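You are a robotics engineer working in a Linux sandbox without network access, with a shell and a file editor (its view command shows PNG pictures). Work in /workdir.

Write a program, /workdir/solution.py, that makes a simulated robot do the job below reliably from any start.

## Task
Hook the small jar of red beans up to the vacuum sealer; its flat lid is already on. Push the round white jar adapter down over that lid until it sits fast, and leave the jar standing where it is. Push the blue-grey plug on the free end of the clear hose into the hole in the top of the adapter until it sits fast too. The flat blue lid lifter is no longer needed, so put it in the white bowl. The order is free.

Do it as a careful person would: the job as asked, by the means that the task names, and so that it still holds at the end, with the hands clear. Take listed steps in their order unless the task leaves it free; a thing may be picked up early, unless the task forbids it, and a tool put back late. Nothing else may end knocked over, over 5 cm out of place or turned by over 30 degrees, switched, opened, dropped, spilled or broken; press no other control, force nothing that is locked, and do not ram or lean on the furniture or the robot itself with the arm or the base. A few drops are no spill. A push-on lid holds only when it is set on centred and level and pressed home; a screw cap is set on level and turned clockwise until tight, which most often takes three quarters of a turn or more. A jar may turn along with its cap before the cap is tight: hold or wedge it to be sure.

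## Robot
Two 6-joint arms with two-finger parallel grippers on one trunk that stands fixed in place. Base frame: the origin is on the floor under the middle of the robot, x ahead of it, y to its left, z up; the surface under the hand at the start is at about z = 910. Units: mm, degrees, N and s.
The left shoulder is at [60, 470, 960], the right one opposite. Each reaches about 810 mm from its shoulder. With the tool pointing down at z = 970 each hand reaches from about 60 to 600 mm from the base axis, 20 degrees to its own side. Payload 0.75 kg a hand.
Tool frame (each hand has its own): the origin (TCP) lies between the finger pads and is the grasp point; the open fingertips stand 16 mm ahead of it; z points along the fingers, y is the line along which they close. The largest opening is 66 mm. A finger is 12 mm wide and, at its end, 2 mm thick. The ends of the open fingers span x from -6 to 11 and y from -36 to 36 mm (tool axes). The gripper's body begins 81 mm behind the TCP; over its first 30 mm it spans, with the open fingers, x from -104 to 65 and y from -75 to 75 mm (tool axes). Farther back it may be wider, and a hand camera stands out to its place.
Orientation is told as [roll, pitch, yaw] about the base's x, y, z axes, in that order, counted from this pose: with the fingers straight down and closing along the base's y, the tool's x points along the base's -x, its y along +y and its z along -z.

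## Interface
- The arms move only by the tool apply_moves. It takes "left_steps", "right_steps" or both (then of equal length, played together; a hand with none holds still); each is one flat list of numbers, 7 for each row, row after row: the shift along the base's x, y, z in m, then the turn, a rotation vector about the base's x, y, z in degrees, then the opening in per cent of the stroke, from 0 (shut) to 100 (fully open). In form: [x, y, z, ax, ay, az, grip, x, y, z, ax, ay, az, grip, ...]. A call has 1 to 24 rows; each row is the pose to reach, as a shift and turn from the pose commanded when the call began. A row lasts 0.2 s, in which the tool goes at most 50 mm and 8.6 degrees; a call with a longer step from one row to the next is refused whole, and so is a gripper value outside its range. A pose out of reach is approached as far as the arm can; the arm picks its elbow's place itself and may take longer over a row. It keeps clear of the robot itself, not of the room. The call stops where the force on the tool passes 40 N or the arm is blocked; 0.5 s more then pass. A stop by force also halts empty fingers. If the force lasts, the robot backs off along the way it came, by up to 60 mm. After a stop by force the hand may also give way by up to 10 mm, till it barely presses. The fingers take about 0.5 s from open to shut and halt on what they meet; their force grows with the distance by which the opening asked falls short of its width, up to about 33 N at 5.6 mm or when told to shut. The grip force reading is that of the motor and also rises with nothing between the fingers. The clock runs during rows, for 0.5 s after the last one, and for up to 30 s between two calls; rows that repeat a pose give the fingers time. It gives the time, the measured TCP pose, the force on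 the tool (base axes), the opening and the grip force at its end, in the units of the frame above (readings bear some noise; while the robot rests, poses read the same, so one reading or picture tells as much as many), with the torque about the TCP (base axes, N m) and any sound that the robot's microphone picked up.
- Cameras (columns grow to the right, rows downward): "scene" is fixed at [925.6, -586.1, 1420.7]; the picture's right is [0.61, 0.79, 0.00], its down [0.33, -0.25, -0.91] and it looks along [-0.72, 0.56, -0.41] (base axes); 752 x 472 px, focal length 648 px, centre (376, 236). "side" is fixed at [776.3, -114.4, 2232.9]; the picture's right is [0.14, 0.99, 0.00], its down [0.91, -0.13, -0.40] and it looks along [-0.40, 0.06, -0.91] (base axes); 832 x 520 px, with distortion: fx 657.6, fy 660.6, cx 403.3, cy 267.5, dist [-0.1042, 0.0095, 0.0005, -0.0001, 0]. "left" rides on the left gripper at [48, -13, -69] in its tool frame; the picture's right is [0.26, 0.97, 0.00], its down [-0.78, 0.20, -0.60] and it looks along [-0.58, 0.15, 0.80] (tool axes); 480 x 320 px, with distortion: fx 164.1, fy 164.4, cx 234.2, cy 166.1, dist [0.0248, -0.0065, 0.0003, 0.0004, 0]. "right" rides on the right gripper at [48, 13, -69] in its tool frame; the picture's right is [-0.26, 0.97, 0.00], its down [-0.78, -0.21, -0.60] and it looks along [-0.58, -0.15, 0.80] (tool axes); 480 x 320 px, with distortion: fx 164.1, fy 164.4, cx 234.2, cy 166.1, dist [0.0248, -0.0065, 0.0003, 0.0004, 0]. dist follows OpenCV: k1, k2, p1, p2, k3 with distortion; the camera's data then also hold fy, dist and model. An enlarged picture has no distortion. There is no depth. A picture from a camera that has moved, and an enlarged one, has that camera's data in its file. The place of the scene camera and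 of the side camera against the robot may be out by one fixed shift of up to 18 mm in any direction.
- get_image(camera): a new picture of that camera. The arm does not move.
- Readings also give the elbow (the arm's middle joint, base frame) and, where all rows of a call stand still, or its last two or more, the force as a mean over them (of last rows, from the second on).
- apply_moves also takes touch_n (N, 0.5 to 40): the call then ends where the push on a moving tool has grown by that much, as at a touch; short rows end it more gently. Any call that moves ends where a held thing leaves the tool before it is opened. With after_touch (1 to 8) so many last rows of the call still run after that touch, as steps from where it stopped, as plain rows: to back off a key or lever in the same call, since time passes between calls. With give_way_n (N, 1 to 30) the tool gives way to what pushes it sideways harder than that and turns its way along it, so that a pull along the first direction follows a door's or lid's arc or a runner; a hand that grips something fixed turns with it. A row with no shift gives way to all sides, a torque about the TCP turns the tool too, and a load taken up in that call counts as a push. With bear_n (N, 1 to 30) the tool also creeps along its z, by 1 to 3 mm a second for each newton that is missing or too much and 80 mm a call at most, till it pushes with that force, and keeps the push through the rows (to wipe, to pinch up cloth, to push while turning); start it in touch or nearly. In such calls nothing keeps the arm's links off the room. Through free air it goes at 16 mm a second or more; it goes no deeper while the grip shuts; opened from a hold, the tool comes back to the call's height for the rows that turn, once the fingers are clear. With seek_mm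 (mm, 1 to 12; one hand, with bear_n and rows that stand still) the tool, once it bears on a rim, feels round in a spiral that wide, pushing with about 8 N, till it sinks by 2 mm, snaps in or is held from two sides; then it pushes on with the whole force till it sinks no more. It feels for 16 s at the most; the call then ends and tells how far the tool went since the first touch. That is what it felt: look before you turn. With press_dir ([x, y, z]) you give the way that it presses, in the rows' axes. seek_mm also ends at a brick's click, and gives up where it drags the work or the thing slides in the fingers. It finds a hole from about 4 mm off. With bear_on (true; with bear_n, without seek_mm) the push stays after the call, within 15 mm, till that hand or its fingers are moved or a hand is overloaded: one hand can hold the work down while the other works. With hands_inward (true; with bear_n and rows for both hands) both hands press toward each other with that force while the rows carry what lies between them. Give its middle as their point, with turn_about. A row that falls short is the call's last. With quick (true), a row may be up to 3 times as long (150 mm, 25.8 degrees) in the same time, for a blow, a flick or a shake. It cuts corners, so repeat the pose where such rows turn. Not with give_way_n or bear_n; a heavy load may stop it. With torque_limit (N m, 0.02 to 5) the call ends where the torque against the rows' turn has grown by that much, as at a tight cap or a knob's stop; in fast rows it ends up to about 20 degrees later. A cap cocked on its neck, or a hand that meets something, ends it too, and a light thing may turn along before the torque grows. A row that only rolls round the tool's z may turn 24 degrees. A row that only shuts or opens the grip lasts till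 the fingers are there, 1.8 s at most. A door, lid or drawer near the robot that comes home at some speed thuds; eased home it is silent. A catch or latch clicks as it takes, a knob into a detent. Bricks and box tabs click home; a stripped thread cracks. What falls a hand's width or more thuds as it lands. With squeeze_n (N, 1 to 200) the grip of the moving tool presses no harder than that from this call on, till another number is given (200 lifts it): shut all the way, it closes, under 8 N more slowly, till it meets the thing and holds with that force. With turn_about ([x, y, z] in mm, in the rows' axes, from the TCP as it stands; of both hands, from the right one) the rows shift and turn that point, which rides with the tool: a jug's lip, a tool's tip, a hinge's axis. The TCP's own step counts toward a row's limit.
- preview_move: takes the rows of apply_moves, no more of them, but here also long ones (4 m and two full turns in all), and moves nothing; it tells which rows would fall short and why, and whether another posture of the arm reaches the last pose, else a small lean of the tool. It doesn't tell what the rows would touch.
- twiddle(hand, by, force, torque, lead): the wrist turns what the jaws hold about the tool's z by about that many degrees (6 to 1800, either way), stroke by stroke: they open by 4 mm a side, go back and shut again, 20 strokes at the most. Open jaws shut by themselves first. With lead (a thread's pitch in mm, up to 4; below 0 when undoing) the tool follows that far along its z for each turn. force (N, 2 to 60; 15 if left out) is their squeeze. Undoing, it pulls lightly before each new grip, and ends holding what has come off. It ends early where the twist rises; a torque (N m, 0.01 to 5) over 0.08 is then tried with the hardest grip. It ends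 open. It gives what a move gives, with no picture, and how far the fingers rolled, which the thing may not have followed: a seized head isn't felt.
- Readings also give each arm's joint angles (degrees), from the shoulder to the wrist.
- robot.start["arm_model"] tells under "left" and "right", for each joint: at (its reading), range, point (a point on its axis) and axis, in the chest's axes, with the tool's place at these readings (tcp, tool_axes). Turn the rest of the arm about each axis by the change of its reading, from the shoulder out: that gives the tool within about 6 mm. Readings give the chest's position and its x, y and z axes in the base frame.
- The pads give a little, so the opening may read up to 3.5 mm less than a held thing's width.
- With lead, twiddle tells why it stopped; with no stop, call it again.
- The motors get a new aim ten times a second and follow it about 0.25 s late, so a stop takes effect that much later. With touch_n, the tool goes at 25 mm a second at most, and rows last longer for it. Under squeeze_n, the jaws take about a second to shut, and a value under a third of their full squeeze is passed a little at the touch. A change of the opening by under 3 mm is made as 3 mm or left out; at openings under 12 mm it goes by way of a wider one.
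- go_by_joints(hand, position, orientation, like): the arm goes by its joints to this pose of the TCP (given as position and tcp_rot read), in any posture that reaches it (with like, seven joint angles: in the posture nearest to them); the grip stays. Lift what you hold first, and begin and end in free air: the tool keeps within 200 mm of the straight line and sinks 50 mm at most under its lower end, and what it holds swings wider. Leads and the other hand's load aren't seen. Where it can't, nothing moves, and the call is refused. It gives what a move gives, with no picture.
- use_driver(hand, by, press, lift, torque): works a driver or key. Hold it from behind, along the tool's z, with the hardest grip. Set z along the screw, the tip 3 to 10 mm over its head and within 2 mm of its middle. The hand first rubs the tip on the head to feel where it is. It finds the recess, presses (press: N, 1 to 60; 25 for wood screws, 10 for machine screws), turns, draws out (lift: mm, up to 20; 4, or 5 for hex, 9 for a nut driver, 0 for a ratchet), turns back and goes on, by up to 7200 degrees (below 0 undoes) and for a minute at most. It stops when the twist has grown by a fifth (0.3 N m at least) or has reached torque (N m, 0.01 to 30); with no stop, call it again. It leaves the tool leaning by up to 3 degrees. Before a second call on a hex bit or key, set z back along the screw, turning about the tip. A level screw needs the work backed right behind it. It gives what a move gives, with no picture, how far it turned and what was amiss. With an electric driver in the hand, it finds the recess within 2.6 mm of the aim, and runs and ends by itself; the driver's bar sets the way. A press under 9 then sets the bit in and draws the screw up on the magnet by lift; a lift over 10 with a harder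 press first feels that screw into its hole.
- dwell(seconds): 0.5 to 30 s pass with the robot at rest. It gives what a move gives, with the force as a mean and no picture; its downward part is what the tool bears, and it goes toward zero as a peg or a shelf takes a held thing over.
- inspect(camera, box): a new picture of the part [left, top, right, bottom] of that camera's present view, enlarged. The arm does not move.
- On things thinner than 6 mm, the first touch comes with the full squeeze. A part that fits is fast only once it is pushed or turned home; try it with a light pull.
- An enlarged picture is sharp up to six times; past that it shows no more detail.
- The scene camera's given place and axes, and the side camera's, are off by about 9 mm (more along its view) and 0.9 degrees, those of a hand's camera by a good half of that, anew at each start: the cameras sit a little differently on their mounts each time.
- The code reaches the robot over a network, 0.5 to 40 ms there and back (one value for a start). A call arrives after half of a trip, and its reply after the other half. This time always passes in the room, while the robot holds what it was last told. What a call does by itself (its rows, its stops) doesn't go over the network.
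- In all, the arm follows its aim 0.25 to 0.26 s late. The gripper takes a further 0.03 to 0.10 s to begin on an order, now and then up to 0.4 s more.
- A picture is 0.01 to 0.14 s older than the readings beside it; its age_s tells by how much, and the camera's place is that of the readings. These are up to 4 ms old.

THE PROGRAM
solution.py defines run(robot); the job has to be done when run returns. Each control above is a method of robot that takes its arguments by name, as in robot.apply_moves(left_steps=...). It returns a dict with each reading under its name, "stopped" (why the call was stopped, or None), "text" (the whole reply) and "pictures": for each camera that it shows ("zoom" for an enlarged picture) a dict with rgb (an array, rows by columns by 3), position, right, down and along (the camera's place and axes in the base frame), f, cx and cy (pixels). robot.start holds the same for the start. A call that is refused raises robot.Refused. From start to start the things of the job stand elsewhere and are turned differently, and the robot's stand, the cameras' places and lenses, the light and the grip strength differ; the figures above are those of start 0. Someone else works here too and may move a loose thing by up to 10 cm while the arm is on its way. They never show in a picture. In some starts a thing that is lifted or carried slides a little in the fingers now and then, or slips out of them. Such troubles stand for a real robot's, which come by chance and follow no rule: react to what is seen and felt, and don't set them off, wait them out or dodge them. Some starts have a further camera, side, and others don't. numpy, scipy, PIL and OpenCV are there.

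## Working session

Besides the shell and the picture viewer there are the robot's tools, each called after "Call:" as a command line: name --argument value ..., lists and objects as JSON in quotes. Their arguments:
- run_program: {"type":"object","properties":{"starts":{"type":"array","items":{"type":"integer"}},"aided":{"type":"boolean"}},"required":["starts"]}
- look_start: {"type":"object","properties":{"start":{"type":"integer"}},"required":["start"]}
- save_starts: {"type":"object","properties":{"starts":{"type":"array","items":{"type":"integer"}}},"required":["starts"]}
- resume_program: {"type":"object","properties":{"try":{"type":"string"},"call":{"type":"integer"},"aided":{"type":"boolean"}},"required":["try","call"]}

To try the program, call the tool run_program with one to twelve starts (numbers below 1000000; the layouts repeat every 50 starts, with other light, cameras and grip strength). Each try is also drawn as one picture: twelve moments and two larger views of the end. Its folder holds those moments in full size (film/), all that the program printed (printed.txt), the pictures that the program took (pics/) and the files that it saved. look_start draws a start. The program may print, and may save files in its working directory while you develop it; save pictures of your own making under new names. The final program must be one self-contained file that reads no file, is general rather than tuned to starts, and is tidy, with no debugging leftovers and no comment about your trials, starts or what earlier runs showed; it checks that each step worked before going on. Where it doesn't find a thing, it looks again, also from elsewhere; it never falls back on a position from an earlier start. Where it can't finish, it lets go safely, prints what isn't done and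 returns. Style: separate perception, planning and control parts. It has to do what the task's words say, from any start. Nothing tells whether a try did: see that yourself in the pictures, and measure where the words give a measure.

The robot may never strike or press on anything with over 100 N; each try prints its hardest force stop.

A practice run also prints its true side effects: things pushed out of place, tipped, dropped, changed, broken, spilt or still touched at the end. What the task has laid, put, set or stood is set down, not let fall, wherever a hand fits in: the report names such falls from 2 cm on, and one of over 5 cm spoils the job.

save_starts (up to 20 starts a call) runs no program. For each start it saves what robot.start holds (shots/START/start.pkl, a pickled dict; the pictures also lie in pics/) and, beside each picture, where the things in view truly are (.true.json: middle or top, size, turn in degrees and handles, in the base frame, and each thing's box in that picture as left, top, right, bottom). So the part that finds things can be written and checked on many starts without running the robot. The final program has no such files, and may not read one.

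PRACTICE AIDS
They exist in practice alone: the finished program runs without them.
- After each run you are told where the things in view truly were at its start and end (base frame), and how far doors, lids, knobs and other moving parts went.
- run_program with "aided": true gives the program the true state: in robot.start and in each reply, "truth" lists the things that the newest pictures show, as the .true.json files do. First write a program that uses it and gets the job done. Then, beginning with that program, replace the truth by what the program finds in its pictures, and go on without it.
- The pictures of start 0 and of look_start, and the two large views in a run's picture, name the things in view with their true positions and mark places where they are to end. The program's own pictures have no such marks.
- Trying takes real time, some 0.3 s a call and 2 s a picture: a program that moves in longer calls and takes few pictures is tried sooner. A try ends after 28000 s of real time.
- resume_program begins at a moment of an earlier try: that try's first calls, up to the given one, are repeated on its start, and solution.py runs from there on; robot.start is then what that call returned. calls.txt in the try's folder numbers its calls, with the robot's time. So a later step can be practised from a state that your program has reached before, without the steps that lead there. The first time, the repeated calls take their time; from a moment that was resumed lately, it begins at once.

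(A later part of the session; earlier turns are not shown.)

```bash
cd /workdir && cat src/p0_geom.py src/p3_eyes.py src/z_dev.py mk.sh tools/d.sh
```

```text
import collections
import itertools

import cv2
import numpy as np
from scipy.spatial.transform import Rotation

UP = np.array([0.0, 0.0, 1.0])
TABLE = 910.0
SHOULDERS = {"left": np.array([60.0, 470.0, 960.0]), "right": np.array([60.0, -470.0, 960.0])}


class Trouble(Exception):
    """A step did not work out; the message tells how."""


# ---------------------------------------------------------------- geometry

def unit(v):
    v = np.asarray(v, float)
    return v / max(np.linalg.norm(v), 1e-12)


def turn(vector):
    """Rotation matrix of a rotation vector in degrees."""
    return Rotation.from_rotvec(np.asarray(vector, float), degrees=True).as_matrix()


def about_z(angle):
    c, s = np.cos(np.radians(angle)), np.sin(np.radians(angle))
    return np.array([[c, -s, 0], [s, c, 0], [0, 0, 1]])


def about_y(angle):
    c, s = np.cos(np.radians(angle)), np.sin(np.radians(angle))
    return np.array([[c, 0, s], [0, 1, 0], [-s, 0, c]])


def turn_vector(matrix):
    return Rotation.from_matrix(matrix).as_rotvec(degrees=True)


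def turn_between(a, b):
    """Smallest rotation that takes direction a to direction b."""
    return turn(unit(np.cross(a, b)) * angle_between(a, b))


def angle_between(a, b):
    return np.degrees(np.arctan2(np.linalg.norm(np.cross(a, b)), np.dot(a, b)))


def level(heading):
    """Horizontal unit vector with this heading in degrees."""
    return np.array([np.cos(np.radians(heading)), np.sin(np.radians(heading)), 0.0])


def heading_of(v):
    return np.degrees(np.arctan2(v[1], v[0]))


def flat(v):
    return np.array([v[0], v[1], 0.0])


def norm(v):
    return float(np.linalg.norm(v))


class Pose:
    """A rigid placement: origin p and axes R."""

    def __init__(self, p=(0, 0, 0), R=None):
        self.p = np.array(p, float)
        self.R = np.eye(3) if R is None else np.array(R, float)

    def __mul__(self, other):
        return Pose(self.at(other.p), self.R @ other.R)

    def at(self, points):
        return np.asarray(points, float) @ self.R.T + self.p

    def inverse(self):
        return Pose(-self.R.T @ self.p, self.R.T)

    def moved(self, shift, rotation=None):
        return Pose(self.p + shift, self.R if rotation is None else turn(rotation) @ self.R)

    @property
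    def axis(self):
        return self.R[:, 2]


def lying(heading):
    """Axes of a long thing flat on the table: x up, z along this heading."""
    return np.column_stack([UP, np.cross(level(heading), UP), level(heading)])


# --------------------------------------------------------- perception: cameras

class Camera:
    """One of the robot's cameras. A hand's camera rides on that arm's tool."""

    def __init__(self, link, name):
        self.link, self.name, self.on_hand = link, name, name in SHOULDERS
        self.lens = link.first_pictures[name]
        self.size = np.array(self.lens["rgb"].shape[1::-1])
        self.mount = self.carrier().inverse() * View.of(self.lens).pose
        self.correction, self.calibrated = Pose(), False

    def carrier(self):
        return self.link.tool(self.name) if self.on_hand else Pose()

    def pose(self):
        return self.carrier() * self.correction * self.mount

    def raw_pixels(self, points):
        local = self.pose().inverse().at(points)
        plane = np.clip(local[:, :2] / np.maximum(local[:, 2:], 1.0), -1.6, 1.6)
        k1, k2 = self.lens.get("dist", (0, 0))[:2]
        square = np.sum(plane ** 2, axis=1, keepdims=True)
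        return self.lens["f"] * plane * (1 + k1 * square + k2 * square ** 2) + [self.lens["cx"], self.lens["cy"]]

    def enlarge(self, centre, half):
        centre = np.clip(centre, half, self.size - half)
        frame = [int(round(value)) for value in (*(centre - half), *(centre + half))]
        view = View.of(self.link.call("inspect", camera=self.name, box=frame)["pictures"]["zoom"])
        if self.on_hand:
            view.pose = self.carrier() * self.correction * self.link.reading(self.name).inverse() * view.pose
        return view

    def without_fingers(self, view):
        if self.on_hand:
            for solid in finger_solids(self.link.opening(self.name)):
                view.cover(self.carrier().at(solid), 4)
        return view

    def overview(self):
        return self.without_fingers(self.enlarge(self.size / 2, self.size / 2))

    def zoom(self, points, margin):
        """An enlarged view of these points and margin mm round them, or None if they are out of sight."""
        middle = self.pose().inverse().at(points.mean(0))
        pixels = self.raw_pixels(points)
        low, high = pixels.min(0), pixels.max(0)
        if middle[2] < 20 or np.any(high < 0) or np.any(low > self.size):
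            return None
        spare = margin * self.lens["f"] * norm(middle) / middle[2] ** 2
        low, high = np.maximum(low - spare, 0), np.minimum(high + spare, self.size)
        share = np.clip(np.max((high - low) / self.size), 1 / 6, 1)
        return self.without_fingers(self.enlarge((low + high) / 2, share * self.size / 2))

    def calibrate(self):
        """Finds how the camera sits on its mount from the look of the open fingers."""
        tool = self.carrier()
        view = self.enlarge(self.size / 2, self.size * 0.28)
        fit = locate(view, fingers(self.link.opening(self.name)), [tool], [6, 6, 6, 0.4, 0.4, 0.4], 15, 18, tries=8)
        keep_fit(self, view, 'fingers', fingers(self.link.opening(self.name)), fit)  #dbg
        if fit.support > 0.7:
            self.correction, self.calibrated = fit.pose.inverse() * tool, True
        dbg('mount', self.name, self.correction.p, turn_vector(self.correction.R), fit.support)  #dbg

    def fit(self, view, kind, priors, doubt, tilt=4.0):
        """The thing's fit within about `doubt` mm of one of the priors, or None if it is not there."""
        if view is None:
            return None
        spin = 15.0 if kind.long else 0.01
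        fit = locate(view, kind.model, priors, [doubt] * 3 + [tilt, tilt, spin], doubt, doubt * (1 if self.on_hand else 2))
        keep_fit(self, view, kind.name, kind.model, fit)  #dbg
        return fit if fit.support > kind.least_support and fit.seen > 0.3 else None

    def measure(self, kind, priors, doubt, tilt=4.0):
        view = self.zoom(np.concatenate([prior.at(kind.corners) for prior in priors]), doubt + 5)
        return self.fit(view, kind, priors, doubt, 2 * tilt if kind.long else tilt)

    def search(self, kind, known):
        """Fits of the thing anywhere on the table, the best first; `known` things are passed over."""
        view = self.overview()
        for other, pose in known.items():
            if other is not kind:
                view.cover(pose.at(other.corners), int(8 * view.f / max(view.depth(pose.p), 100)))
        fits = []
        for place in likely_places(view, kind, WORK_AREA, 4):
            fit = self.measure(kind, kind.resting(place), 35, 4 if self.on_hand else 1.5)
            if fit and fit.seen > 0.6:
                fits.append(fit)
                if fit.support > kind.least_support + 0.18:
                    break
        return sorted(fits, key=lambda fit: -fit.support)


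# ------------------------------------------ perception: a held thing at its seat

class Seat:
    """Where a held thing goes on its base thing, and how deep it then sits.

    It is lined up within `tolerance` at each of the heights `stages`, then lowered through the heights
    `entry`, from which it may stray by `slack`."""

    def __init__(self, kind, base, point, depth, stages, entry, tolerance, slack):
        self.kind, self.base, self.frame, self.depth = kind, base, Pose(point), depth
        self.stages, self.entry, self.tolerance, self.slack = stages, entry, tolerance, slack

    def home(self, base_pose):
        """The pose of the thing once it is in."""
        return Pose(base_pose.at(self.frame.p) - self.depth * UP)


SEATS = {
    ADAPTER: Seat(ADAPTER, JAR, [0, 0, 0], 16.0, stages=(62, 24, 6), entry=(3.5, 1.5, 0, -2, -5, -9, -13, -17),
                  tolerance=0.8, slack=4.5),
    PLUG: Seat(PLUG, CAPPED_JAR, HOLE.p, 7.7, stages=(35, 14, 5), entry=(3, 1.5, 0, -1.5), tolerance=0.7, slack=1.4),
}


def near_side(adapter, view):
    """Corners of the part of the adapter that hides what goes into its hole."""
    toward = unit(flat(adapter.inverse().at(view.pose.p)))
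    ring = lathe([(21, RECESS_FLOOR), (21, KNOB_TOP), (30, 20)])
    return adapter.at(ring[ring @ toward > np.where(ring[:, 2] > RECESS_FLOOR, 16, 0)])


class Sighting:
    """A thing's pose in its seat's frame, with its covariance and the line of sight along which it was seen."""

    def __init__(self, pose, spread, sight=np.zeros(3)):
        self.pose, self.spread, self.sight = pose, spread, sight

    def blurred(self, share):
        """The same, unsure of the distance by this share of it."""
        along = np.append(share * self.sight, np.zeros(3))
        return Sighting(self.pose, self.spread + np.outer(along, along), self.sight)

    def crosses(self, other):
        """Whether the two were seen from clearly different sides and agree."""
        apart = self.pose.p - other.pose.p
        spread = sum(sighting.blurred(0.02).spread[:3, :3] for sighting in (self, other)) + np.eye(3)
        return 15 < angle_between(self.sight, other.sight) < 165 and apart @ np.linalg.solve(spread, apart) < 12


class Witness:
    """A camera at rest that watches a held thing come to its seat."""

    def __init__(self, camera, seat, base_pose):
        self.camera, self.seat = camera, seat
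        self.base, self.known = Fit(base_pose), False
        self.overshoot = np.zeros(3)

    def report(self, gap, doubt, fingers_at):
        """A sighting or None. `gap` is the pose expected, `fingers_at` the fingers' solids in the thing's frame."""
        kind, base = self.seat.kind, self.seat.base
        expected = self.base.pose * self.seat.frame * gap.moved(self.overshoot)
        base_doubt = 4 if self.known else 30
        view = self.camera.zoom(np.concatenate([expected.at(kind.corners), self.base.pose.at(base.corners)]),
                                max(doubt, base_doubt) + 4)
        if view is None:
            return None
        self._fit_base(view.copy(), expected, base_doubt, fingers_at)
        if not self.known:
            return None
        seat = self.base.pose * self.seat.frame
        expected = seat * gap.moved(self.overshoot)
        for solid in fingers_at if doubt < 6 else ():
            if view.depth(expected.at(solid[:4].mean(0))) < view.depth(expected.at(GRIPS[kind].point)) - 2:
                view.cover(expected.at(solid))
        if kind is PLUG:
            view.cover(near_side(self.base.pose, view), 1)
        fit = self.camera.fit(view, kind, [expected], doubt, tilt=2 + doubt / 3)
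        if fit is None:
            return None
        return Sighting((seat.inverse() * fit.pose).moved(-self.overshoot),
                        fit.spread + self.base.spread + np.diag([0.04] * 3 + [0.2] * 3),
                        (fit.pose.p - view.pose.p) @ seat.R)

    def learn(self, sighting, gap):
        """Notes by how much it misjudges the distance, given the gap found together with another witness."""
        along = unit(sighting.sight)
        self.overshoot = self.overshoot + along * ((sighting.pose.p - gap.p) @ along)

    def _fit_base(self, view, expected, doubt, fingers_at):
        """The last good fit of the base is kept while the held thing hides it."""
        if self.known:
            for solid in (self.seat.kind.corners, *fingers_at):
                view.cover(expected.at(solid))
        fit = self.camera.fit(view, self.seat.base, [self.base.pose], doubt, 4 if self.camera.on_hand else 1)
        if fit and (fit.seen > 0.75 or not self.known):
            self.base, self.known = fit, True


def fuse(sightings):
    """The pose on which the sightings agree; one that is far off counts little."""
    first = sightings[0].pose
    gaps = [np.append(each.pose.p - first.p, turn_vector(each.pose.R @ first.R.T)) for each in sightings]
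    sharpness = [np.linalg.inv(each.spread) for each in sightings]
    weights = np.ones(len(sightings))
    for _ in range(8):
        mean = np.linalg.solve(sum(w * s for w, s in zip(weights, sharpness)),
                               sum(w * s @ gap for w, s, gap in zip(weights, sharpness, gaps)))
        weights = [1 / (1 + (gap - mean) @ s @ (gap - mean) / 10) for s, gap in zip(sharpness, gaps)]
    return first.moved(mean[:3], mean[3:])


# ---- development tail
import pickle, time, traceback
np.set_printoptions(precision=1, suppress=True, linewidth=220)
NAMES = {CAPPED_JAR: 'jar sealer adapter', JAR: 'sealed bean jar', ADAPTER: 'jar sealer adapter', BOWL: 'used dish', LIFTER: 'lid lifter', PLUG: 'grey hose plug'}
class Dev:
    n = 0; truth = {}; log = []; fits = []; st = {}; t = 0; lines = []
class Proxy:
    def __init__(s, robot):
        s._r = robot; s.start = robot.start; s.Refused = robot.Refused; s._take(robot.start)
    def _take(s, r):
        for t in r.get('truth', []):
            if 'centre' in t: Dev.truth[t['name']] = t
        Dev.st.update({k: v for k, v in r.items() if k.startswith(('left_', 'right_'))}); Dev.t = r.get('time_s', Dev.t)
    def __getattr__(s, name):
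        def call(**kw):
            r = getattr(s._r, name)(**kw); Dev.n += 1; s._take(r)
            Dev.log.append(dict(n=Dev.n, name=name, tag='', kw=kw, r=r, st=dict(Dev.st), truth=dict(Dev.truth)))
            for l in r['text'].split('\n'):
                if l.startswith(('heard', 'stopped')): dbg('>>', l[:200])
            return r
        return call
def dbg(*a): Dev.lines.append(' '.join(str(x) for x in ('%3d %4.0fs' % (Dev.n, Dev.t), *a)))
def keep_fit(cam, view, name, model, fit):
    Dev.fits.append(dict(n=Dev.n, cam=cam.name, kind=name, pose=(fit.pose.p, fit.pose.R), support=fit.support, seen=fit.seen,
                         view=(view.pose.p, view.pose.R), hidden=np.packbits(view.hidden), opening=Dev.st.get(cam.name + '_opening')))
def true_centre(kind):
    t = Dev.truth.get(NAMES[kind]); return None if t is None else np.array(t['centre']) + [0, 0, 62 * (kind is JAR)]
def truth_line():
    return ' '.join('%s%s t%s' % (k.name[:2], np.array(Dev.truth[NAMES[k]]['centre']).astype(int), Dev.truth[NAMES[k]].get('tilt')) for k in (JAR, ADAPTER, PLUG, LIFTER, BOWL) if NAMES[k] in Dev.truth)
def dbg_pose(tag, kind, pose, fit=None):
    c = true_centre(kind)
    dbg(tag, kind.name, pose.at(kind.middle), 'err', None if c is None else pose.at(kind.middle) - c,
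        ('head %.0f pitch %.0f roll %.0f' % (heading_of(pose.axis), 90 - angle_between(pose.axis, UP), heading_of(lying(heading_of(pose.axis)).T @ pose.R[:, 0])) if kind.long else 'tilt %.1f' % angle_between(pose.axis, UP)),
        '' if fit is None else 'sup %.2f seen %.2f' % (fit.support, fit.seen))
def dbg_report(w, r):
    f = [x for x in Dev.fits[-2:] if x['cam'] == w.camera.name]
    dbg('      ', w.camera.name, None if r is None else '%s ax %s sd %s over %s' % (r.pose.p, np.degrees(r.pose.axis[:2]), np.sqrt(np.diag(r.spread))[:3], w.overshoot), ' '.join('%s %.2f/%.2f' % (x['kind'][:7], x['support'], x['seen']) for x in f))
def dbg_gap(g, gap):
    a, b = true_centre(g.seat.kind), true_centre(g.seat.base)
    dbg('   GAP', gap.p, 'ax', np.degrees(gap.axis[:2]), 'true', None if a is None or b is None else a - b - gap.R @ g.seat.kind.middle + g.seat.base.middle - g.seat.frame.p,
        'tilt', Dev.truth.get(NAMES[g.seat.kind], {}).get('tilt'), 'F', Dev.st['left_ft_force'], 'op', Dev.st['left_opening'])
def dbg_look(job, tag):
    if Dev.truth: job.link.call('get_image', camera='side' if 'side' in job.cameras else 'scene'); dbg(tag, truth_line())
_run = run
def run(robot):
    t0 = time.process_time()
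    try: _run(Proxy(robot))
    except Exception: Dev.lines.append(traceback.format_exc()); print(traceback.format_exc()[-600:])
    finally:
        dbg('END cpu %.0f' % (time.process_time() - t0)); print(Dev.lines[-1])
        open('dbg.txt', 'w').write('\n'.join(Dev.lines) + '\n'); pickle.dump(Dev.log, open('log.pkl', 'wb')); pickle.dump(Dev.fits, open('fits.pkl', 'wb'))
#!/bin/sh
# mk.sh dev | final
cd /workdir
if [ "$1" = final ]; then cat src/p*.py | grep -v '#dbg$' > solution.py; else cat src/p*.py src/z_dev.py > solution.py; fi
python -c "import ast;ast.parse(open('solution.py').read())" && wc -l solution.py
#!/bin/sh
# d.sh RUN [from] [to]: short debug log
grep -v -E '^ *[0-9]+ +[0-9]+s {4,}(move|right|scene|left|side)' runs/$1/dbg.txt | awk -v a=${2:-0} -v b=${3:-99999} '$1>=a && $1<=b' | sed -E 's/ +/ /g' | cut -c1-${4:-150}
```

```bash
cd /workdir && cat src/p1_fit.py src/p2_models.py
```

```text
# ------------------------------------------------- perception: contour fitting

class View:
    """An undistorted picture with its camera."""

    def __init__(self, rgb, f, centre, pose):
        self.rgb, self.f, self.centre, self.pose = rgb, f, np.array(centre, float), pose
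        self.size = np.array(rgb.shape[1::-1])
        self.hidden = np.zeros(rgb.shape[:2], np.uint8)
        self.light = np.log(rgb.astype(np.float32) + 12)
        self._edge_maps = {}

    @classmethod
    def of(cls, picture):
        axes = np.column_stack([picture["right"], picture["down"], picture["along"]])
        return cls(picture["rgb"], picture["f"], (picture["cx"], picture["cy"]),
                   Pose(picture["position"], Rotation.from_matrix(axes).as_matrix()))

    def copy(self):
        view = View(self.rgb, self.f, self.centre, self.pose)
        view.hidden = self.hidden.copy()
        return view

    def shrunk(self, factor):
        if factor > 0.9:
            return self
        small = cv2.resize(self.rgb, None, fx=factor, fy=factor, interpolation=cv2.INTER_AREA)
        view = View(small, self.f * factor, (self.centre + 0.5) * factor - 0.5, self.pose)
        view.hidden = cv2.resize(self.hidden, small.shape[1::-1], interpolation=cv2.INTER_NEAREST)
        return view

    def project(self, points):
        local = (np.asarray(points, float) - self.pose.p) @ self.pose.R
        return self.centre + self.f * local[..., :2] / np.maximum(local[..., 2:], 1.0)

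    def depth(self, points):
        return (np.asarray(points, float) - self.pose.p) @ self.pose.axis

    def ray(self, pixel):
        return unit(self.pose.R @ np.append((np.asarray(pixel) - self.centre) / self.f, 1))

    def on_plane(self, pixel, height):
        ray = self.ray(pixel)
        return self.pose.p + ray * (height - self.pose.p[2]) / min(ray[2], -1e-3)

    def shows(self, pixels):
        """Which pixels lie in the picture and are not covered."""
        inside = np.all((pixels > 2) & (pixels < self.size - 3), axis=-1)
        at = np.clip(pixels, 0, self.size - 1).astype(int)
        return inside & (self.hidden[at[..., 1], at[..., 0]] == 0)

    def cover(self, points, margin=3):
        """Marks the convex solid with these corners as hiding what lies behind it."""
        points = points[self.depth(points) > 3]
        if len(points) > 2:
            hull = cv2.convexHull(np.clip(self.project(points), -2e4, 2e4).astype(np.int32))
            cv2.fillConvexPoly(self.hidden, hull, 1)
            cv2.polylines(self.hidden, [hull], True, 1, 2 * margin)

    def sample(self, image, pixels):
        pixels = pixels.astype(np.float32)
        return cv2.remap(image, pixels[..., 0], pixels[..., 1], cv2.INTER_LINEAR,
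                         borderMode=cv2.BORDER_REPLICATE)

    def edge_maps(self, cue, blur):
        """Edge evidence for 16 directions of the outward normal, widened to about blur pixels."""
        if (cue, blur) not in self._edge_maps:
            smooth = cv2.GaussianBlur(self.light, (0, 0), 0.6 + 0.25 * blur)
            gy, gx = np.gradient(smooth, axis=(0, 1))
            maps = []
            for k in range(16):
                c, s = np.float32(np.cos(k * np.pi / 8)), np.float32(np.sin(k * np.pi / 8))
                found = edge_evidence(c * gx + s * gy, c * gy - s * gx, cue)
                found = cv2.dilate(found, np.ones((blur | 1, blur | 1), np.uint8))
                found -= 0.8 * cv2.blur(found, (6 * blur + 7,) * 2)
                found[self.hidden > 0] = 0.08
                maps.append(np.pad(found[1:-1, 1:-1], 1, constant_values=0.08))
            self._edge_maps[cue, blur] = np.array(maps)
        return self._edge_maps[cue, blur]


def edge_strength(slope, cue):
    """How well a colour slope (outward, per pixel) suits a thing with this look."""
    if cue == "dark":
        return slope.mean(-1)
    if cue == "blue":
        return 3.0 * (slope[..., 0] - slope[..., 2]) + 0.15 * np.abs(slope.mean(-1))
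    return np.sqrt(np.mean(slope ** 2, axis=-1))


def edge_evidence(across, along, cue):
    """0 to 1: a clear edge that runs in the expected direction."""
    strength = edge_strength(across, cue) - 1.5 * np.abs(edge_strength(along, cue))
    strength = np.maximum(strength - 0.002, 0)
    return strength / (strength + 0.012)


class Part:
    """A convex piece of a thing, or a mark on it. Its outline counts where keep(points, camera) holds."""

    def __init__(self, corners, cue="any", keep=None, mark=False, weight=1.0):
        self.corners = np.asarray(corners, float)
        self.cue, self.keep, self.mark, self.weight = cue, keep, mark, weight
        self.height = self.corners[:, 2].mean()


def lathe(profile, count=72):
    """Corners of the solid of revolution through these (radius, height) pairs."""
    return loft([(r, r, z) for r, z in profile], count)


def loft(sections, count=32, squareness=2.0):
    """Corners of a solid along z through these (half x, half y, z) superellipses."""
    angles = np.linspace(0, 2 * np.pi, count, endpoint=False)
    ring = np.column_stack([np.cos(angles), np.sin(angles)])
    ring /= np.linalg.norm(ring, squareness, axis=1, keepdims=True)
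    return np.concatenate([np.column_stack([ring * [x, y], np.full(count, z)]) for x, y, z in sections])


def box(xs, ys, zs):
    return np.array([[x, y, z] for x in xs for y in ys for z in zs], float)


class Outline:
    """Points on the visible contours of a model (parts stacked along its z) in one view."""

    def __init__(self, view, model, pose, spacing=4.0):
        eye = pose.inverse().at(view.pose.p)
        hulls, pieces = [], []
        for part in model:
            corners = pose.at(part.corners)
            pixels = view.project(corners)
            order = cv2.convexHull(pixels.astype(np.float32), returnPoints=False)[:, 0]
            hulls.append(pixels[order])
            if len(order) < 3 or view.depth(corners).min() < 5:
                pieces.append((np.zeros((0, 3)), np.zeros((0, 2))))
            else:
                pieces.append(self._walk(part.corners[order], pixels[order], view.depth(corners[order]), spacing))
        points, normals, cues, weights, owners = [], [], [], [], []
        for index, (part, (local, normal)) in enumerate(zip(model, pieces)):
            pixels = view.project(pose.at(local))
            seen = np.ones(len(local), bool) if part.keep is None else part.keep(local, eye)
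            for other, hull in zip(model, hulls):
                in_front = (other.height - part.height) * (eye[2] - part.height) > 0
                if in_front and not (part.mark or other.mark):
                    seen &= ~self._inside(hull, pixels)
            points.append(local[seen])
            normals.append(normal[seen])
            cues += [part.cue] * seen.sum()
            weights += [part.weight] * seen.sum()
            owners += [index] * seen.sum()
        self.points = pose.at(np.concatenate(points))
        self.normals, self.cues = np.concatenate(normals), np.array(cues)
        self.weights, self.owners = np.array(weights), np.array(owners)
        self.pixels = view.project(self.points)

    @staticmethod
    def _walk(corners, pixels, depths, spacing):
        sides = np.roll(pixels, -1, 0) - pixels
        lengths = np.linalg.norm(sides, axis=1) + 1e-9
        ends = np.cumsum(lengths)
        count = int(np.clip(ends[-1] / spacing, 12, 400))
        steps = (np.arange(count) + 0.5) * ends[-1] / count
        side = np.searchsorted(ends, steps)
        share = 1 - (ends[side] - steps) / lengths[side]
        after = (side + 1) % len(corners)
        share = (share / depths[after] / (share / depths[after] + (1 - share) / depths[side]))[:, None]
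        normals = sides[side, ::-1] * [1, -1] / lengths[side, None]
        return corners[side] * (1 - share) + corners[after] * share, normals

    @staticmethod
    def _inside(hull, pixels):
        sides = np.roll(hull, -1, 0) - hull
        normals = sides[:, ::-1] * [1, -1] / (np.linalg.norm(sides, axis=1)[:, None] + 1e-9)
        return np.all(pixels @ normals.T - np.sum(hull * normals, axis=1) < 1.0, axis=1)


def rate_shifts(view, model, pose, shifts, blur):
    """Edge evidence for the model at each of these shifts from its pose."""
    outline = Outline(view, model, pose)
    if len(outline.points) < 8:
        return np.zeros(len(shifts))
    pick = np.unique(np.linspace(0, len(outline.points) - 1, 140).astype(int))
    bins = np.round(np.arctan2(outline.normals[pick, 1], outline.normals[pick, 0]) * 8 / np.pi).astype(int) % 16
    pixels = np.clip(np.round(view.project(outline.points[pick] + shifts[:, None])), 0, view.size - 1).astype(int)
    total = np.zeros(len(shifts))
    for cue in set(outline.cues[pick]):
        of = outline.cues[pick] == cue
        total += view.edge_maps(cue, blur)[bins[of], pixels[:, of, 1], pixels[:, of, 0]] @ outline.weights[pick][of]
    return total / outline.weights[pick].sum()


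def edge_profiles(view, outline, reach):
    """Edge evidence and strength along each contour point's normal, every half pixel."""
    offsets = np.arange(-reach - 0.5, reach + 0.6, 0.5)
    smooth = cv2.GaussianBlur(view.light, (0, 0), 0.8)
    centres = outline.pixels[:, None] + offsets[None, :, None] * outline.normals[:, None]
    tangents = outline.normals[:, None, ::-1] * [1, -1]
    strips = [view.sample(smooth, centres + k * tangents) for k in (-1.5, 0, 1.5)]
    mean = sum(strips) / 3
    across, along = mean[:, 2:] - mean[:, :-2], (strips[2] - strips[0])[:, 1:-1] / 3
    evidence, strength = np.zeros(across.shape[:2]), np.zeros(across.shape[:2])
    for cue in set(outline.cues):
        of = outline.cues == cue
        evidence[of] = edge_evidence(across[of], along[of], cue)
        strength[of] = edge_strength(across[of] * np.exp(mean[of, 1:-1].mean(-1, keepdims=True) / 1.5), cue)
    return offsets[1:-1], evidence * view.shows(centres[:, 1:-1]), strength


class Fit:
    """A fitted pose, the share of its outline that lies on edges and the share that is in view."""

    def __init__(self, pose, support=0.0, seen=0.0, spread=None):
        self.pose, self.support, self.seen, self.spread = pose, support, seen, spread


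def refine(view, model, pose, prior, sigmas, reach=6.0):
    """Pulls the model onto the nearby edges; sigmas (mm and degrees, model axes) tie it to the prior."""
    axes = np.kron(np.eye(2), prior.R)
    stiffness = axes @ np.diag(1 / np.square(sigmas)) @ axes.T
    fit = Fit(pose)
    for tolerance in np.array([0.6, 0.45, 0.3, 0.2, 0.12, 0.1]) * reach + 0.3:
        outline = Outline(view, model, pose)
        seen = view.shows(outline.pixels)
        if seen.sum() < 12:
            return Fit(pose)
        offsets, evidence, strength = edge_profiles(view, outline, int(2.5 * tolerance) + 2)
        left, middle, right = strength[:, :-2], strength[:, 1:-1], strength[:, 2:]
        peaks = evidence[:, 1:-1] * ((middle >= left) & (middle > right)) * seen[:, None]
        places = offsets[1:-1] + 0.25 * np.clip((right - left) / np.maximum(2 * middle - left - right, 1e-9), -1, 1)
        arms = outline.points - pose.p
        nudges = [np.broadcast_to(e, arms.shape) for e in np.eye(3)] + [np.radians(np.cross(e, arms)) for e in np.eye(3)]
        slopes = np.column_stack([np.sum((view.project(outline.points + 0.01 * n) - outline.pixels) * outline.normals, 1)
                                  for n in nudges]) / 0.01
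        drift = np.concatenate([pose.p - prior.p, turn_vector(pose.R @ prior.R.T)])
        step, rows = np.zeros(6), np.arange(len(arms))
        for _ in range(5):
            likeness = peaks * np.exp(-0.5 * ((places - (slopes @ step)[:, None]) / tolerance) ** 2)
            best = likeness.argmax(1)
            weights = likeness[rows, best] * outline.weights * 0.3 / tolerance ** 2
            information = slopes.T @ (slopes * weights[:, None]) + stiffness
            step = np.linalg.solve(information, slopes.T @ (weights * places[rows, best]) - stiffness @ drift)
        pose = pose.moved(step[:3], step[3:])
        support = np.minimum(likeness[rows, best] / 0.5, 1) @ outline.weights / outline.weights[seen].sum()
        fit = Fit(pose, support, seen.mean(), np.linalg.inv(information))
    return fit


def locate(view, model, priors, sigmas, across, deep, tries=4):
    """Best fit within `across` mm sideways and `deep` mm along the line of sight of any prior pose."""
    corners = np.concatenate([part.corners for part in model])
    sight = priors[0].at(corners.mean(0)) - view.pose.p
    if sight @ view.pose.axis < 10:
        return Fit(priors[0])
    extent = np.ptp(view.project(priors[0].at(corners)), axis=0).max()
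    small = view.shrunk(110 / extent)
    shrink = small.f / view.f
    pixel = (sight @ view.pose.axis) / small.f
    side = unit(np.cross(sight, view.pose.R[:, 1]))
    count = int(np.clip(across / (2 * pixel), 1, 24))
    blur = int(np.clip(1.4 * across / count / pixel, 3, 7))
    layers = int(np.clip(deep / norm(sight) * extent * shrink / 4 + 0.7, 0, 6))
    steps = np.arange(-count, count + 1) * across / count
    depths = np.arange(-layers, layers + 1) * deep / max(layers, 1)
    a, b, c = (g.reshape(-1, 1) for g in np.meshgrid(steps, steps, depths))
    shifts = a * side + b * np.cross(unit(sight), side) + c * unit(sight)
    rated = np.array([rate_shifts(small, model, prior, shifts, blur) for prior in priors])
    fits = []
    for _ in range(tries):
        which, index = np.unravel_index(rated.argmax(), rated.shape)
        prior = priors[which]
        fit = refine(small, model, prior.moved(shifts[index]), prior, sigmas, reach=1.0 + blur)
        if shrink < 1:
            fit = refine(view, model, fit.pose, prior, sigmas, reach=max(1.3 / shrink, 3.0))
        fits.append(fit)
        near = np.hypot(a - a[index], b - b[index]) < 1.5 * blur * pixel
        rated[which, (near & (np.abs(c - c[index]) < 1.5 * deep / max(layers, 1)))[:, 0]] = -1
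    return max(fits, key=lambda fit: fit.support * min(fit.seen + 0.3, 1))


# --------------------------------------------------- perception: thing models

KNOB_TOP, RECESS_FLOOR = 52.0, 46.7
HOLE = Pose([0, 0, RECESS_FLOOR])
FINGERTIP = np.array([5.5, 0.0, 16.0])


def above(height):
    return lambda points, eye: points[:, 2] > height


def below(height):
    return lambda points, eye: points[:, 2] < height


def seen_from_above(height):
    return lambda points, eye: np.full(len(points), eye[2] > height)


def seen_in_recess(points, eye):
    """Whether a point on the floor of the adapter's recess shows over the rim."""
    at_rim = points + (eye - points) * (KNOB_TOP - RECESS_FLOOR) / max(eye[2] - RECESS_FLOOR, 1e-3)
    return np.hypot(at_rim[:, 0], at_rim[:, 1]) < 15.5


def fingers(opening):
    wedge = np.concatenate([box([0.5, 10.5], [0, 2], [16]), box([-14, 17.3], [3.3, 16.7], [-20])])
    return [Part((wedge + [0, opening / 2, 0]) * [1, side, 1], "dark", above(-15)) for side in (-1, 1)]


def finger_solids(opening):
    solid = np.concatenate([box([0.5, 10.5], [0, 2], [16]), box([-22, 20], [4, 22], [-35]),
                            box([-29, 28], [6, 26], [-55])])
    return [(solid + [0, opening / 2, 0]) * [1, side, 1] for side in (-1, 1)]


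def redness(light):
    return light[..., 0] - light[..., 1] - np.abs(light[..., 1] - light[..., 2])


def blueness(light):
    return (light[..., 1] + light[..., 2]) / 2 - light[..., 0]


class Kind:
    """What is known of one of the job's things: its shape, how it rests and its colour."""

    def __init__(self, name, model, radius, rest, least_support, rolls=(), colour=None, blob=0.0):
        self.name, self.model, self.radius, self.rest = name, model, radius, rest
        self.least_support, self.rolls, self.long = least_support, rolls, bool(rolls)
        self.colour, self.blob = colour, blob
        self.corners = np.concatenate([part.corners for part in model])
        self.middle = (self.corners.min(0) + self.corners.max(0)) / 2

    def placed(self, middle, axes):
        """The pose with these axes in which the thing's middle is at this point."""
        return Pose(middle - axes @ self.middle, axes)

    def resting(self, point):
        """The poses in which the thing may rest on the table at this point."""
        turns = [lying(heading) @ about_z(roll) for roll in self.rolls for heading in range(0, 360, 12)]
        return [self.placed(flat(point) + (TABLE + self.rest) * UP, axes) for axes in turns or [np.eye(3)]]

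    def grounded(self, pose):
        return pose.moved((TABLE + self.rest - pose.at(self.middle)[2]) * UP)

    def strayed(self, pose, other):
        """Whether the thing lies quite differently in these two poses."""
        return norm(pose.at(self.middle) - other.at(self.middle)) > 32 or angle_between(pose.axis, other.axis) > 20

    def around(self, pose, angle):
        """The pose and, for a long thing, those turned from it about the vertical by up to this angle."""
        angles = range(-angle, angle + 1, 12) if self.long else [0]
        return [self.placed(pose.at(self.middle), about_z(a) @ pose.R) for a in sorted(angles, key=abs)]


ADAPTER = Kind("adapter", [
    Part(lathe([(44.3, 0), (45, 1.2), (45, 12.2), (44.5, 13.7)])),
    Part(lathe([(40.8, 14), (38.5, 25.5), (37.3, 27.1), (12, 37.5)]), keep=above(15.5)),
    Part(lathe([(12.9, 42), (20.4, 47), (21.5, 50), (21.2, 51.8)]), keep=above(43)),
    Part(lathe([(16.5, KNOB_TOP)]), keep=seen_from_above(60), mark=True, weight=0.5),
    Part(lathe([(3.5, RECESS_FLOOR)], 36), "dark", seen_in_recess, mark=True, weight=3.0),
], radius=45, rest=26, least_support=0.45)

JAR = Kind("jar", [
    Part(lathe([(33.4, -2.7), (33.4, -1), (32.4, 0)])),
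    Part(lathe([(28.9, 0)]), mark=True, weight=0.3),
], radius=41, rest=123, least_support=0.5, colour=redness, blob=18)

CAPPED_JAR = Kind("jar with the adapter", ADAPTER.model, radius=45, rest=134, least_support=0.45,
                  colour=redness, blob=18)

BOWL = Kind("bowl", [
    Part(lathe([(34.4, 0), (34.4, 6)])),
    Part(lathe([(38.4, 8), (51.2, 18), (61.7, 30), (69.3, 44), (73.4, 58), (74.5, 67), (74, 68)]), keep=above(9)),
    Part(lathe([(73, 68)]), mark=True, weight=0.5),
], radius=75, rest=34, least_support=0.5)

LIFTER = Kind("lid lifter", [
    Part(loft([(4, 10.3, -59), (5.5, 11.8, -56.5), (5.5, 11.6, 33)], squareness=4.7) + [5.5, 0, 0], "blue", below(32)),
    Part(box([0, 3.2], [-16, 16], [34.2, 59]), "blue", lambda points, eye: np.abs(points[:, 1]) > 12),
    Part(box([0, 16], [-16, 16], [55.4, 59]), "blue",
         lambda points, eye: (points[:, 2] > 58) | (np.abs(points[:, 1]) > 15)),
], radius=61, rest=8, least_support=0.55, rolls=(0,), colour=blueness, blob=20)

PLUG = Kind("plug", [
    Part(lathe([(2.3, 0), (2.7, 8.1)], 24), "blue", below(7)),
    Part(lathe([(4.8, 8.1), (4.8, 13)], 24), "blue", below(12)),
    Part(np.concatenate([lathe([(4.8, 13)], 16),
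                         loft([(6.1, 8.5, 14.9), (6.1, 8.5, 37.3), (5, 7.4, 39)], squareness=3.7)]),
         "blue", lambda points, eye: np.hypot(points[:, 0], points[:, 1]) > 5.2),
], radius=22, rest=6, least_support=0.45, rolls=(0, 90), colour=blueness, blob=7)


# ---------------------------------------------- perception: where to look closer

WORK_AREA = np.array([[210.0, -460.0], [680.0, 480.0]])
CELL = 4.0


def likely_places(view, kind, area, count=3):
    """Points of the table within area ([low, high] corners) where the view suggests this thing."""
    xs, ys = (np.arange(low, high, CELL) for low, high in area.T)
    height = TABLE + (min(kind.rest, 22) if kind.colour else kind.rest)
    grid = np.stack(np.meshgrid(xs, ys, [height], indexing="ij"), -1)[:, :, 0]
    seen = view.shows(view.project(grid)) & (view.depth(grid) > 30)
    if not seen.any():
        return []
    score = (colour_score if kind.colour else outline_score)(view, kind, grid, seen)
    score[~seen] = 0
    places = []
    while len(places) < count and score.max() > 0.05:
        places.append(grid[np.unravel_index(score.argmax(), score.shape)])
        score[np.linalg.norm(grid - places[-1], axis=-1) < max(kind.radius, 35)] = 0
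    return places


def colour_score(view, kind, grid, seen):
    """How much more of the thing's colour a patch of its size has than every side of it."""
    colour = view.sample(kind.colour(view.light), view.project(grid))
    colour[~seen] = np.median(colour[seen])
    patch = cv2.GaussianBlur(colour, (0, 0), 0.7 * kind.blob / CELL)
    step = (1.5 * kind.radius + 5) / CELL
    around = [cv2.warpAffine(patch, np.array([[1, 0, step * np.cos(a)], [0, 1, step * np.sin(a)]]),
                             patch.shape[::-1], borderMode=cv2.BORDER_REFLECT)
              for a in np.arange(12) * np.pi / 6]
    return patch - np.sort(around, axis=0)[-1 if kind is PLUG else -3]


def outline_score(view, kind, grid, seen):
    """Edge evidence for the thing's outline at every point, worked out tile by tile."""
    score = np.zeros(grid.shape[:2])
    tile = int(np.clip(np.median(view.depth(grid[seen])) / 8 / CELL, 12, 40))
    for i in range(0, grid.shape[0], tile):
        for j in range(0, grid.shape[1], tile):
            part = np.s_[i:i + tile, j:j + tile]
            if seen[part].any():
                points = grid[part][seen[part]]
                pose = kind.resting(points.mean(0))[0]
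                rated = [rate_shifts(view, kind.model, pose, points - points.mean(0) + rise * UP, 3)
                         for rise in (-20, 0, 20)]
                score[part][seen[part]] = np.max(rated, axis=0)
    return score


def lifter_shows_in(view, bowl):
    """Whether a fair share of the inside of the bowl at this pose is strongly blue."""
    disc = np.concatenate([lathe([(radius, 35)], radius) for radius in range(6, 55, 6)])
    pixels = view.project(bowl.at(disc))[None]
    blue = view.sample(blueness(view.light), pixels)[view.shows(pixels)]
    dbg('blue share', np.percentile(blue, [25, 50, 80, 90, 95]).round(2).tolist() if len(blue) else None)  #dbg
    return len(blue) > 100 and np.percentile(blue, 92) - np.percentile(blue, 25) > 0.4
```

```bash
cd /workdir && for r in 019_start26 019_start5; do echo == $r; grep -n -B8 -A8 stopped runs/$r/dbg.txt | sed -E 's/ +/ /g' | cut -c1-200; done; cat runs/019_start26/printed.txt; ls runs/019_start26
```

```text
== 019_start26
15- 28 47s check left plug [435.2 252.8 910.5] err [-6.8 13.8 -5.5] head -85 pitch -6 roll 9 sup 0.97 seen 1.00
16- 29 53s take lid lifter right final True cost 3.1 [ 66. 42. 64. -11. 60. -16.]
17- 34 62s standoff 110 lid lifter [335.1 10. 882.1] err [ 27.1 14. -36.9] head -91 pitch 5 roll -12 sup 0.80 seen 1.00
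18- 37 64s standoff 110 lid lifter [327.3 10. 888.9] err [ 19.3 14. -30.1] head -88 pitch -3 roll -16 sup 0.76 seen 1.00
19- 39 66s standoff 40 lid lifter [325.3 8.1 898. ] err [ 17.3 12.1 -21. ] head -87 pitch -3 roll -11 sup 0.73 seen 1.00
20- 43 69s standoff 10 lid lifter [324.2 5. 901.1] err [ 16.2 9. -17.9] head -87 pitch -3 roll -11 sup 0.76 seen 0.78
21- 47 72s standoff 10 lid lifter [324.9 4.3 901.1] err [ 16.9 8.3 -17.9] head -87 pitch -3 roll -10 sup 0.74 seen 0.78
22- 51 75s standoff 10 lid lifter [325.6 1.4 901.1] err [ 17.6 5.4 -17.9] head -87 pitch -2 roll -10 sup 0.74 seen 0.71
23: 52 76s >> stopped in row 3 (right hand): the force on the tool passed its limit at 46 N (the readings are from after the stop); the commanded pose is now the measured one
24: 52 76s TROUBLE the right arm was stopped in row 3 (right hand): the force on the tool passed its limit at 46 N (the readings are from after the stop); the commanded pose is now the measured one
25- 57 86s glimpse bowl [ 311. -341.3 944. ] err [ 4. 14.7 0. ] tilt 0.3 
26- 59 86s glimpse adapter [ 488.6 -121.2 936. ] err [ 4.6 12.8 0. ] tilt 0.6 
27- 61 86s glimpse jar [ 408.9 8.9 1033. ] err [8.9 4.9 0. ] tilt 0.6 
28- 63 86s glimpse lid lifter [305.3 24.5 918. ] err [-2.7 28.5 -1. ] head -89 pitch -0 roll -0 
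29- 66 86s glimpse plug [447.8 250.3 916. ] err [ 5.8 11.3 0. ] head -81 pitch 1 roll 1 
30- 69 101s slant right [ 1.8 -5.5 0. ]
31- 69 101s check right bowl [ 310. -360. 943.6] err [ 3. -4. -0.4] tilt 0.0 sup 0.79 seen 0.97
32- 71 104s slant right [ 1.7 -4.9 0. ]
== 019_start5
115-178 255s bear 12 [ 371.5 221. 1083.2] [-8.9, 1.1, 15.7] snaps 1 None ja[376 210 971] t0 ad[ 376 210 1044] t0 pl[ 373 207 1082] t13 li[ 481 -144 956] t1 bo[ 482 -143 944] t0
116-179 256s ease [-1.7 0.2 0. ] [1.1, -2.4, 15.9]
117-180 259s bear 16 [ 371.3 221.4 1081.7] [0.2, 0.1, 20.4] snaps 1 None ja[376 210 971] t0 ad[ 376 210 1044] t0 pl[ 372 208 1080] t14 li[ 481 -144 956] t1 bo[ 482 -143 944] t0
118-181 261s bear 20 [ 370.4 221.8 1081.2] [-1.3, -1.3, 26.5] snaps 1 None ja[376 210 971] t0 ad[ 376 210 1044] t0 pl[ 372 208 1080] t15 li[ 481 -144 956] t1 bo[ 482 -143 944] t0
119-182 264s bear 23 [ 370.7 222.3 1079.1] [-1.9, -0.8, 31.0] snaps 1 None ja[376 210 971] t0 ad[ 376 210 1044] t0 pl[ 372 208 1078] t15 li[ 481 -144 956] t1 bo[ 482 -143 944] t0
120-183 266s bear 26 [ 370.7 222.7 1078.8] [-6.5, 0.4, 34.5] snaps 1 None ja[376 210 971] t0 ad[ 376 210 1044] t0 pl[ 372 209 1078] t14 li[ 481 -144 956] t1 bo[ 482 -143 944] t0
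121-184 267s ease [-1.5 -0.9 0. ] [-0.8, 1.6, 34.8]
122-185 269s >> heard: snap
123:185 269s >> stopped in row 7 (left hand): the force on the tool passed its limit at 40 N (the readings are from after the stop); the commanded pose is now the measured one
124:185 269s bear 30 [ 370.4 222.7 1078.8] [-1.1, -0.3, -0.4] snaps 2 stopped in row 7 (left hand): the force on the tool passed its limit at 40 N (the readings are from after the stop); the commanded
125-186 272s bear 2 [ 370.1 222.9 1078.6] [-2.6, 0.5, 7.6] snaps 2 None ja[376 210 971] t0 ad[ 376 210 1044] t0 pl[ 372 209 1078] t15 li[ 481 -144 956] t1 bo[ 482 -143 944] t0
126-189 275s plug released ja[376 210 971] t0 ad[ 376 210 1044] t0 pl[ 375 209 1078] t6 li[ 481 -144 956] t1 bo[ 482 -143 944] t0
127-198 296s END cpu 38
Trouble: the right arm was stopped in row 3 (right hand): the force on the tool passed its limit at 46 N (the readings are from after the stop); the commanded pose is now the measured one
296  444s END cpu 67
calls.txt
dbg.txt
film
film.png
fits.pkl
log.pkl
pics
printed.txt
solution.py
```

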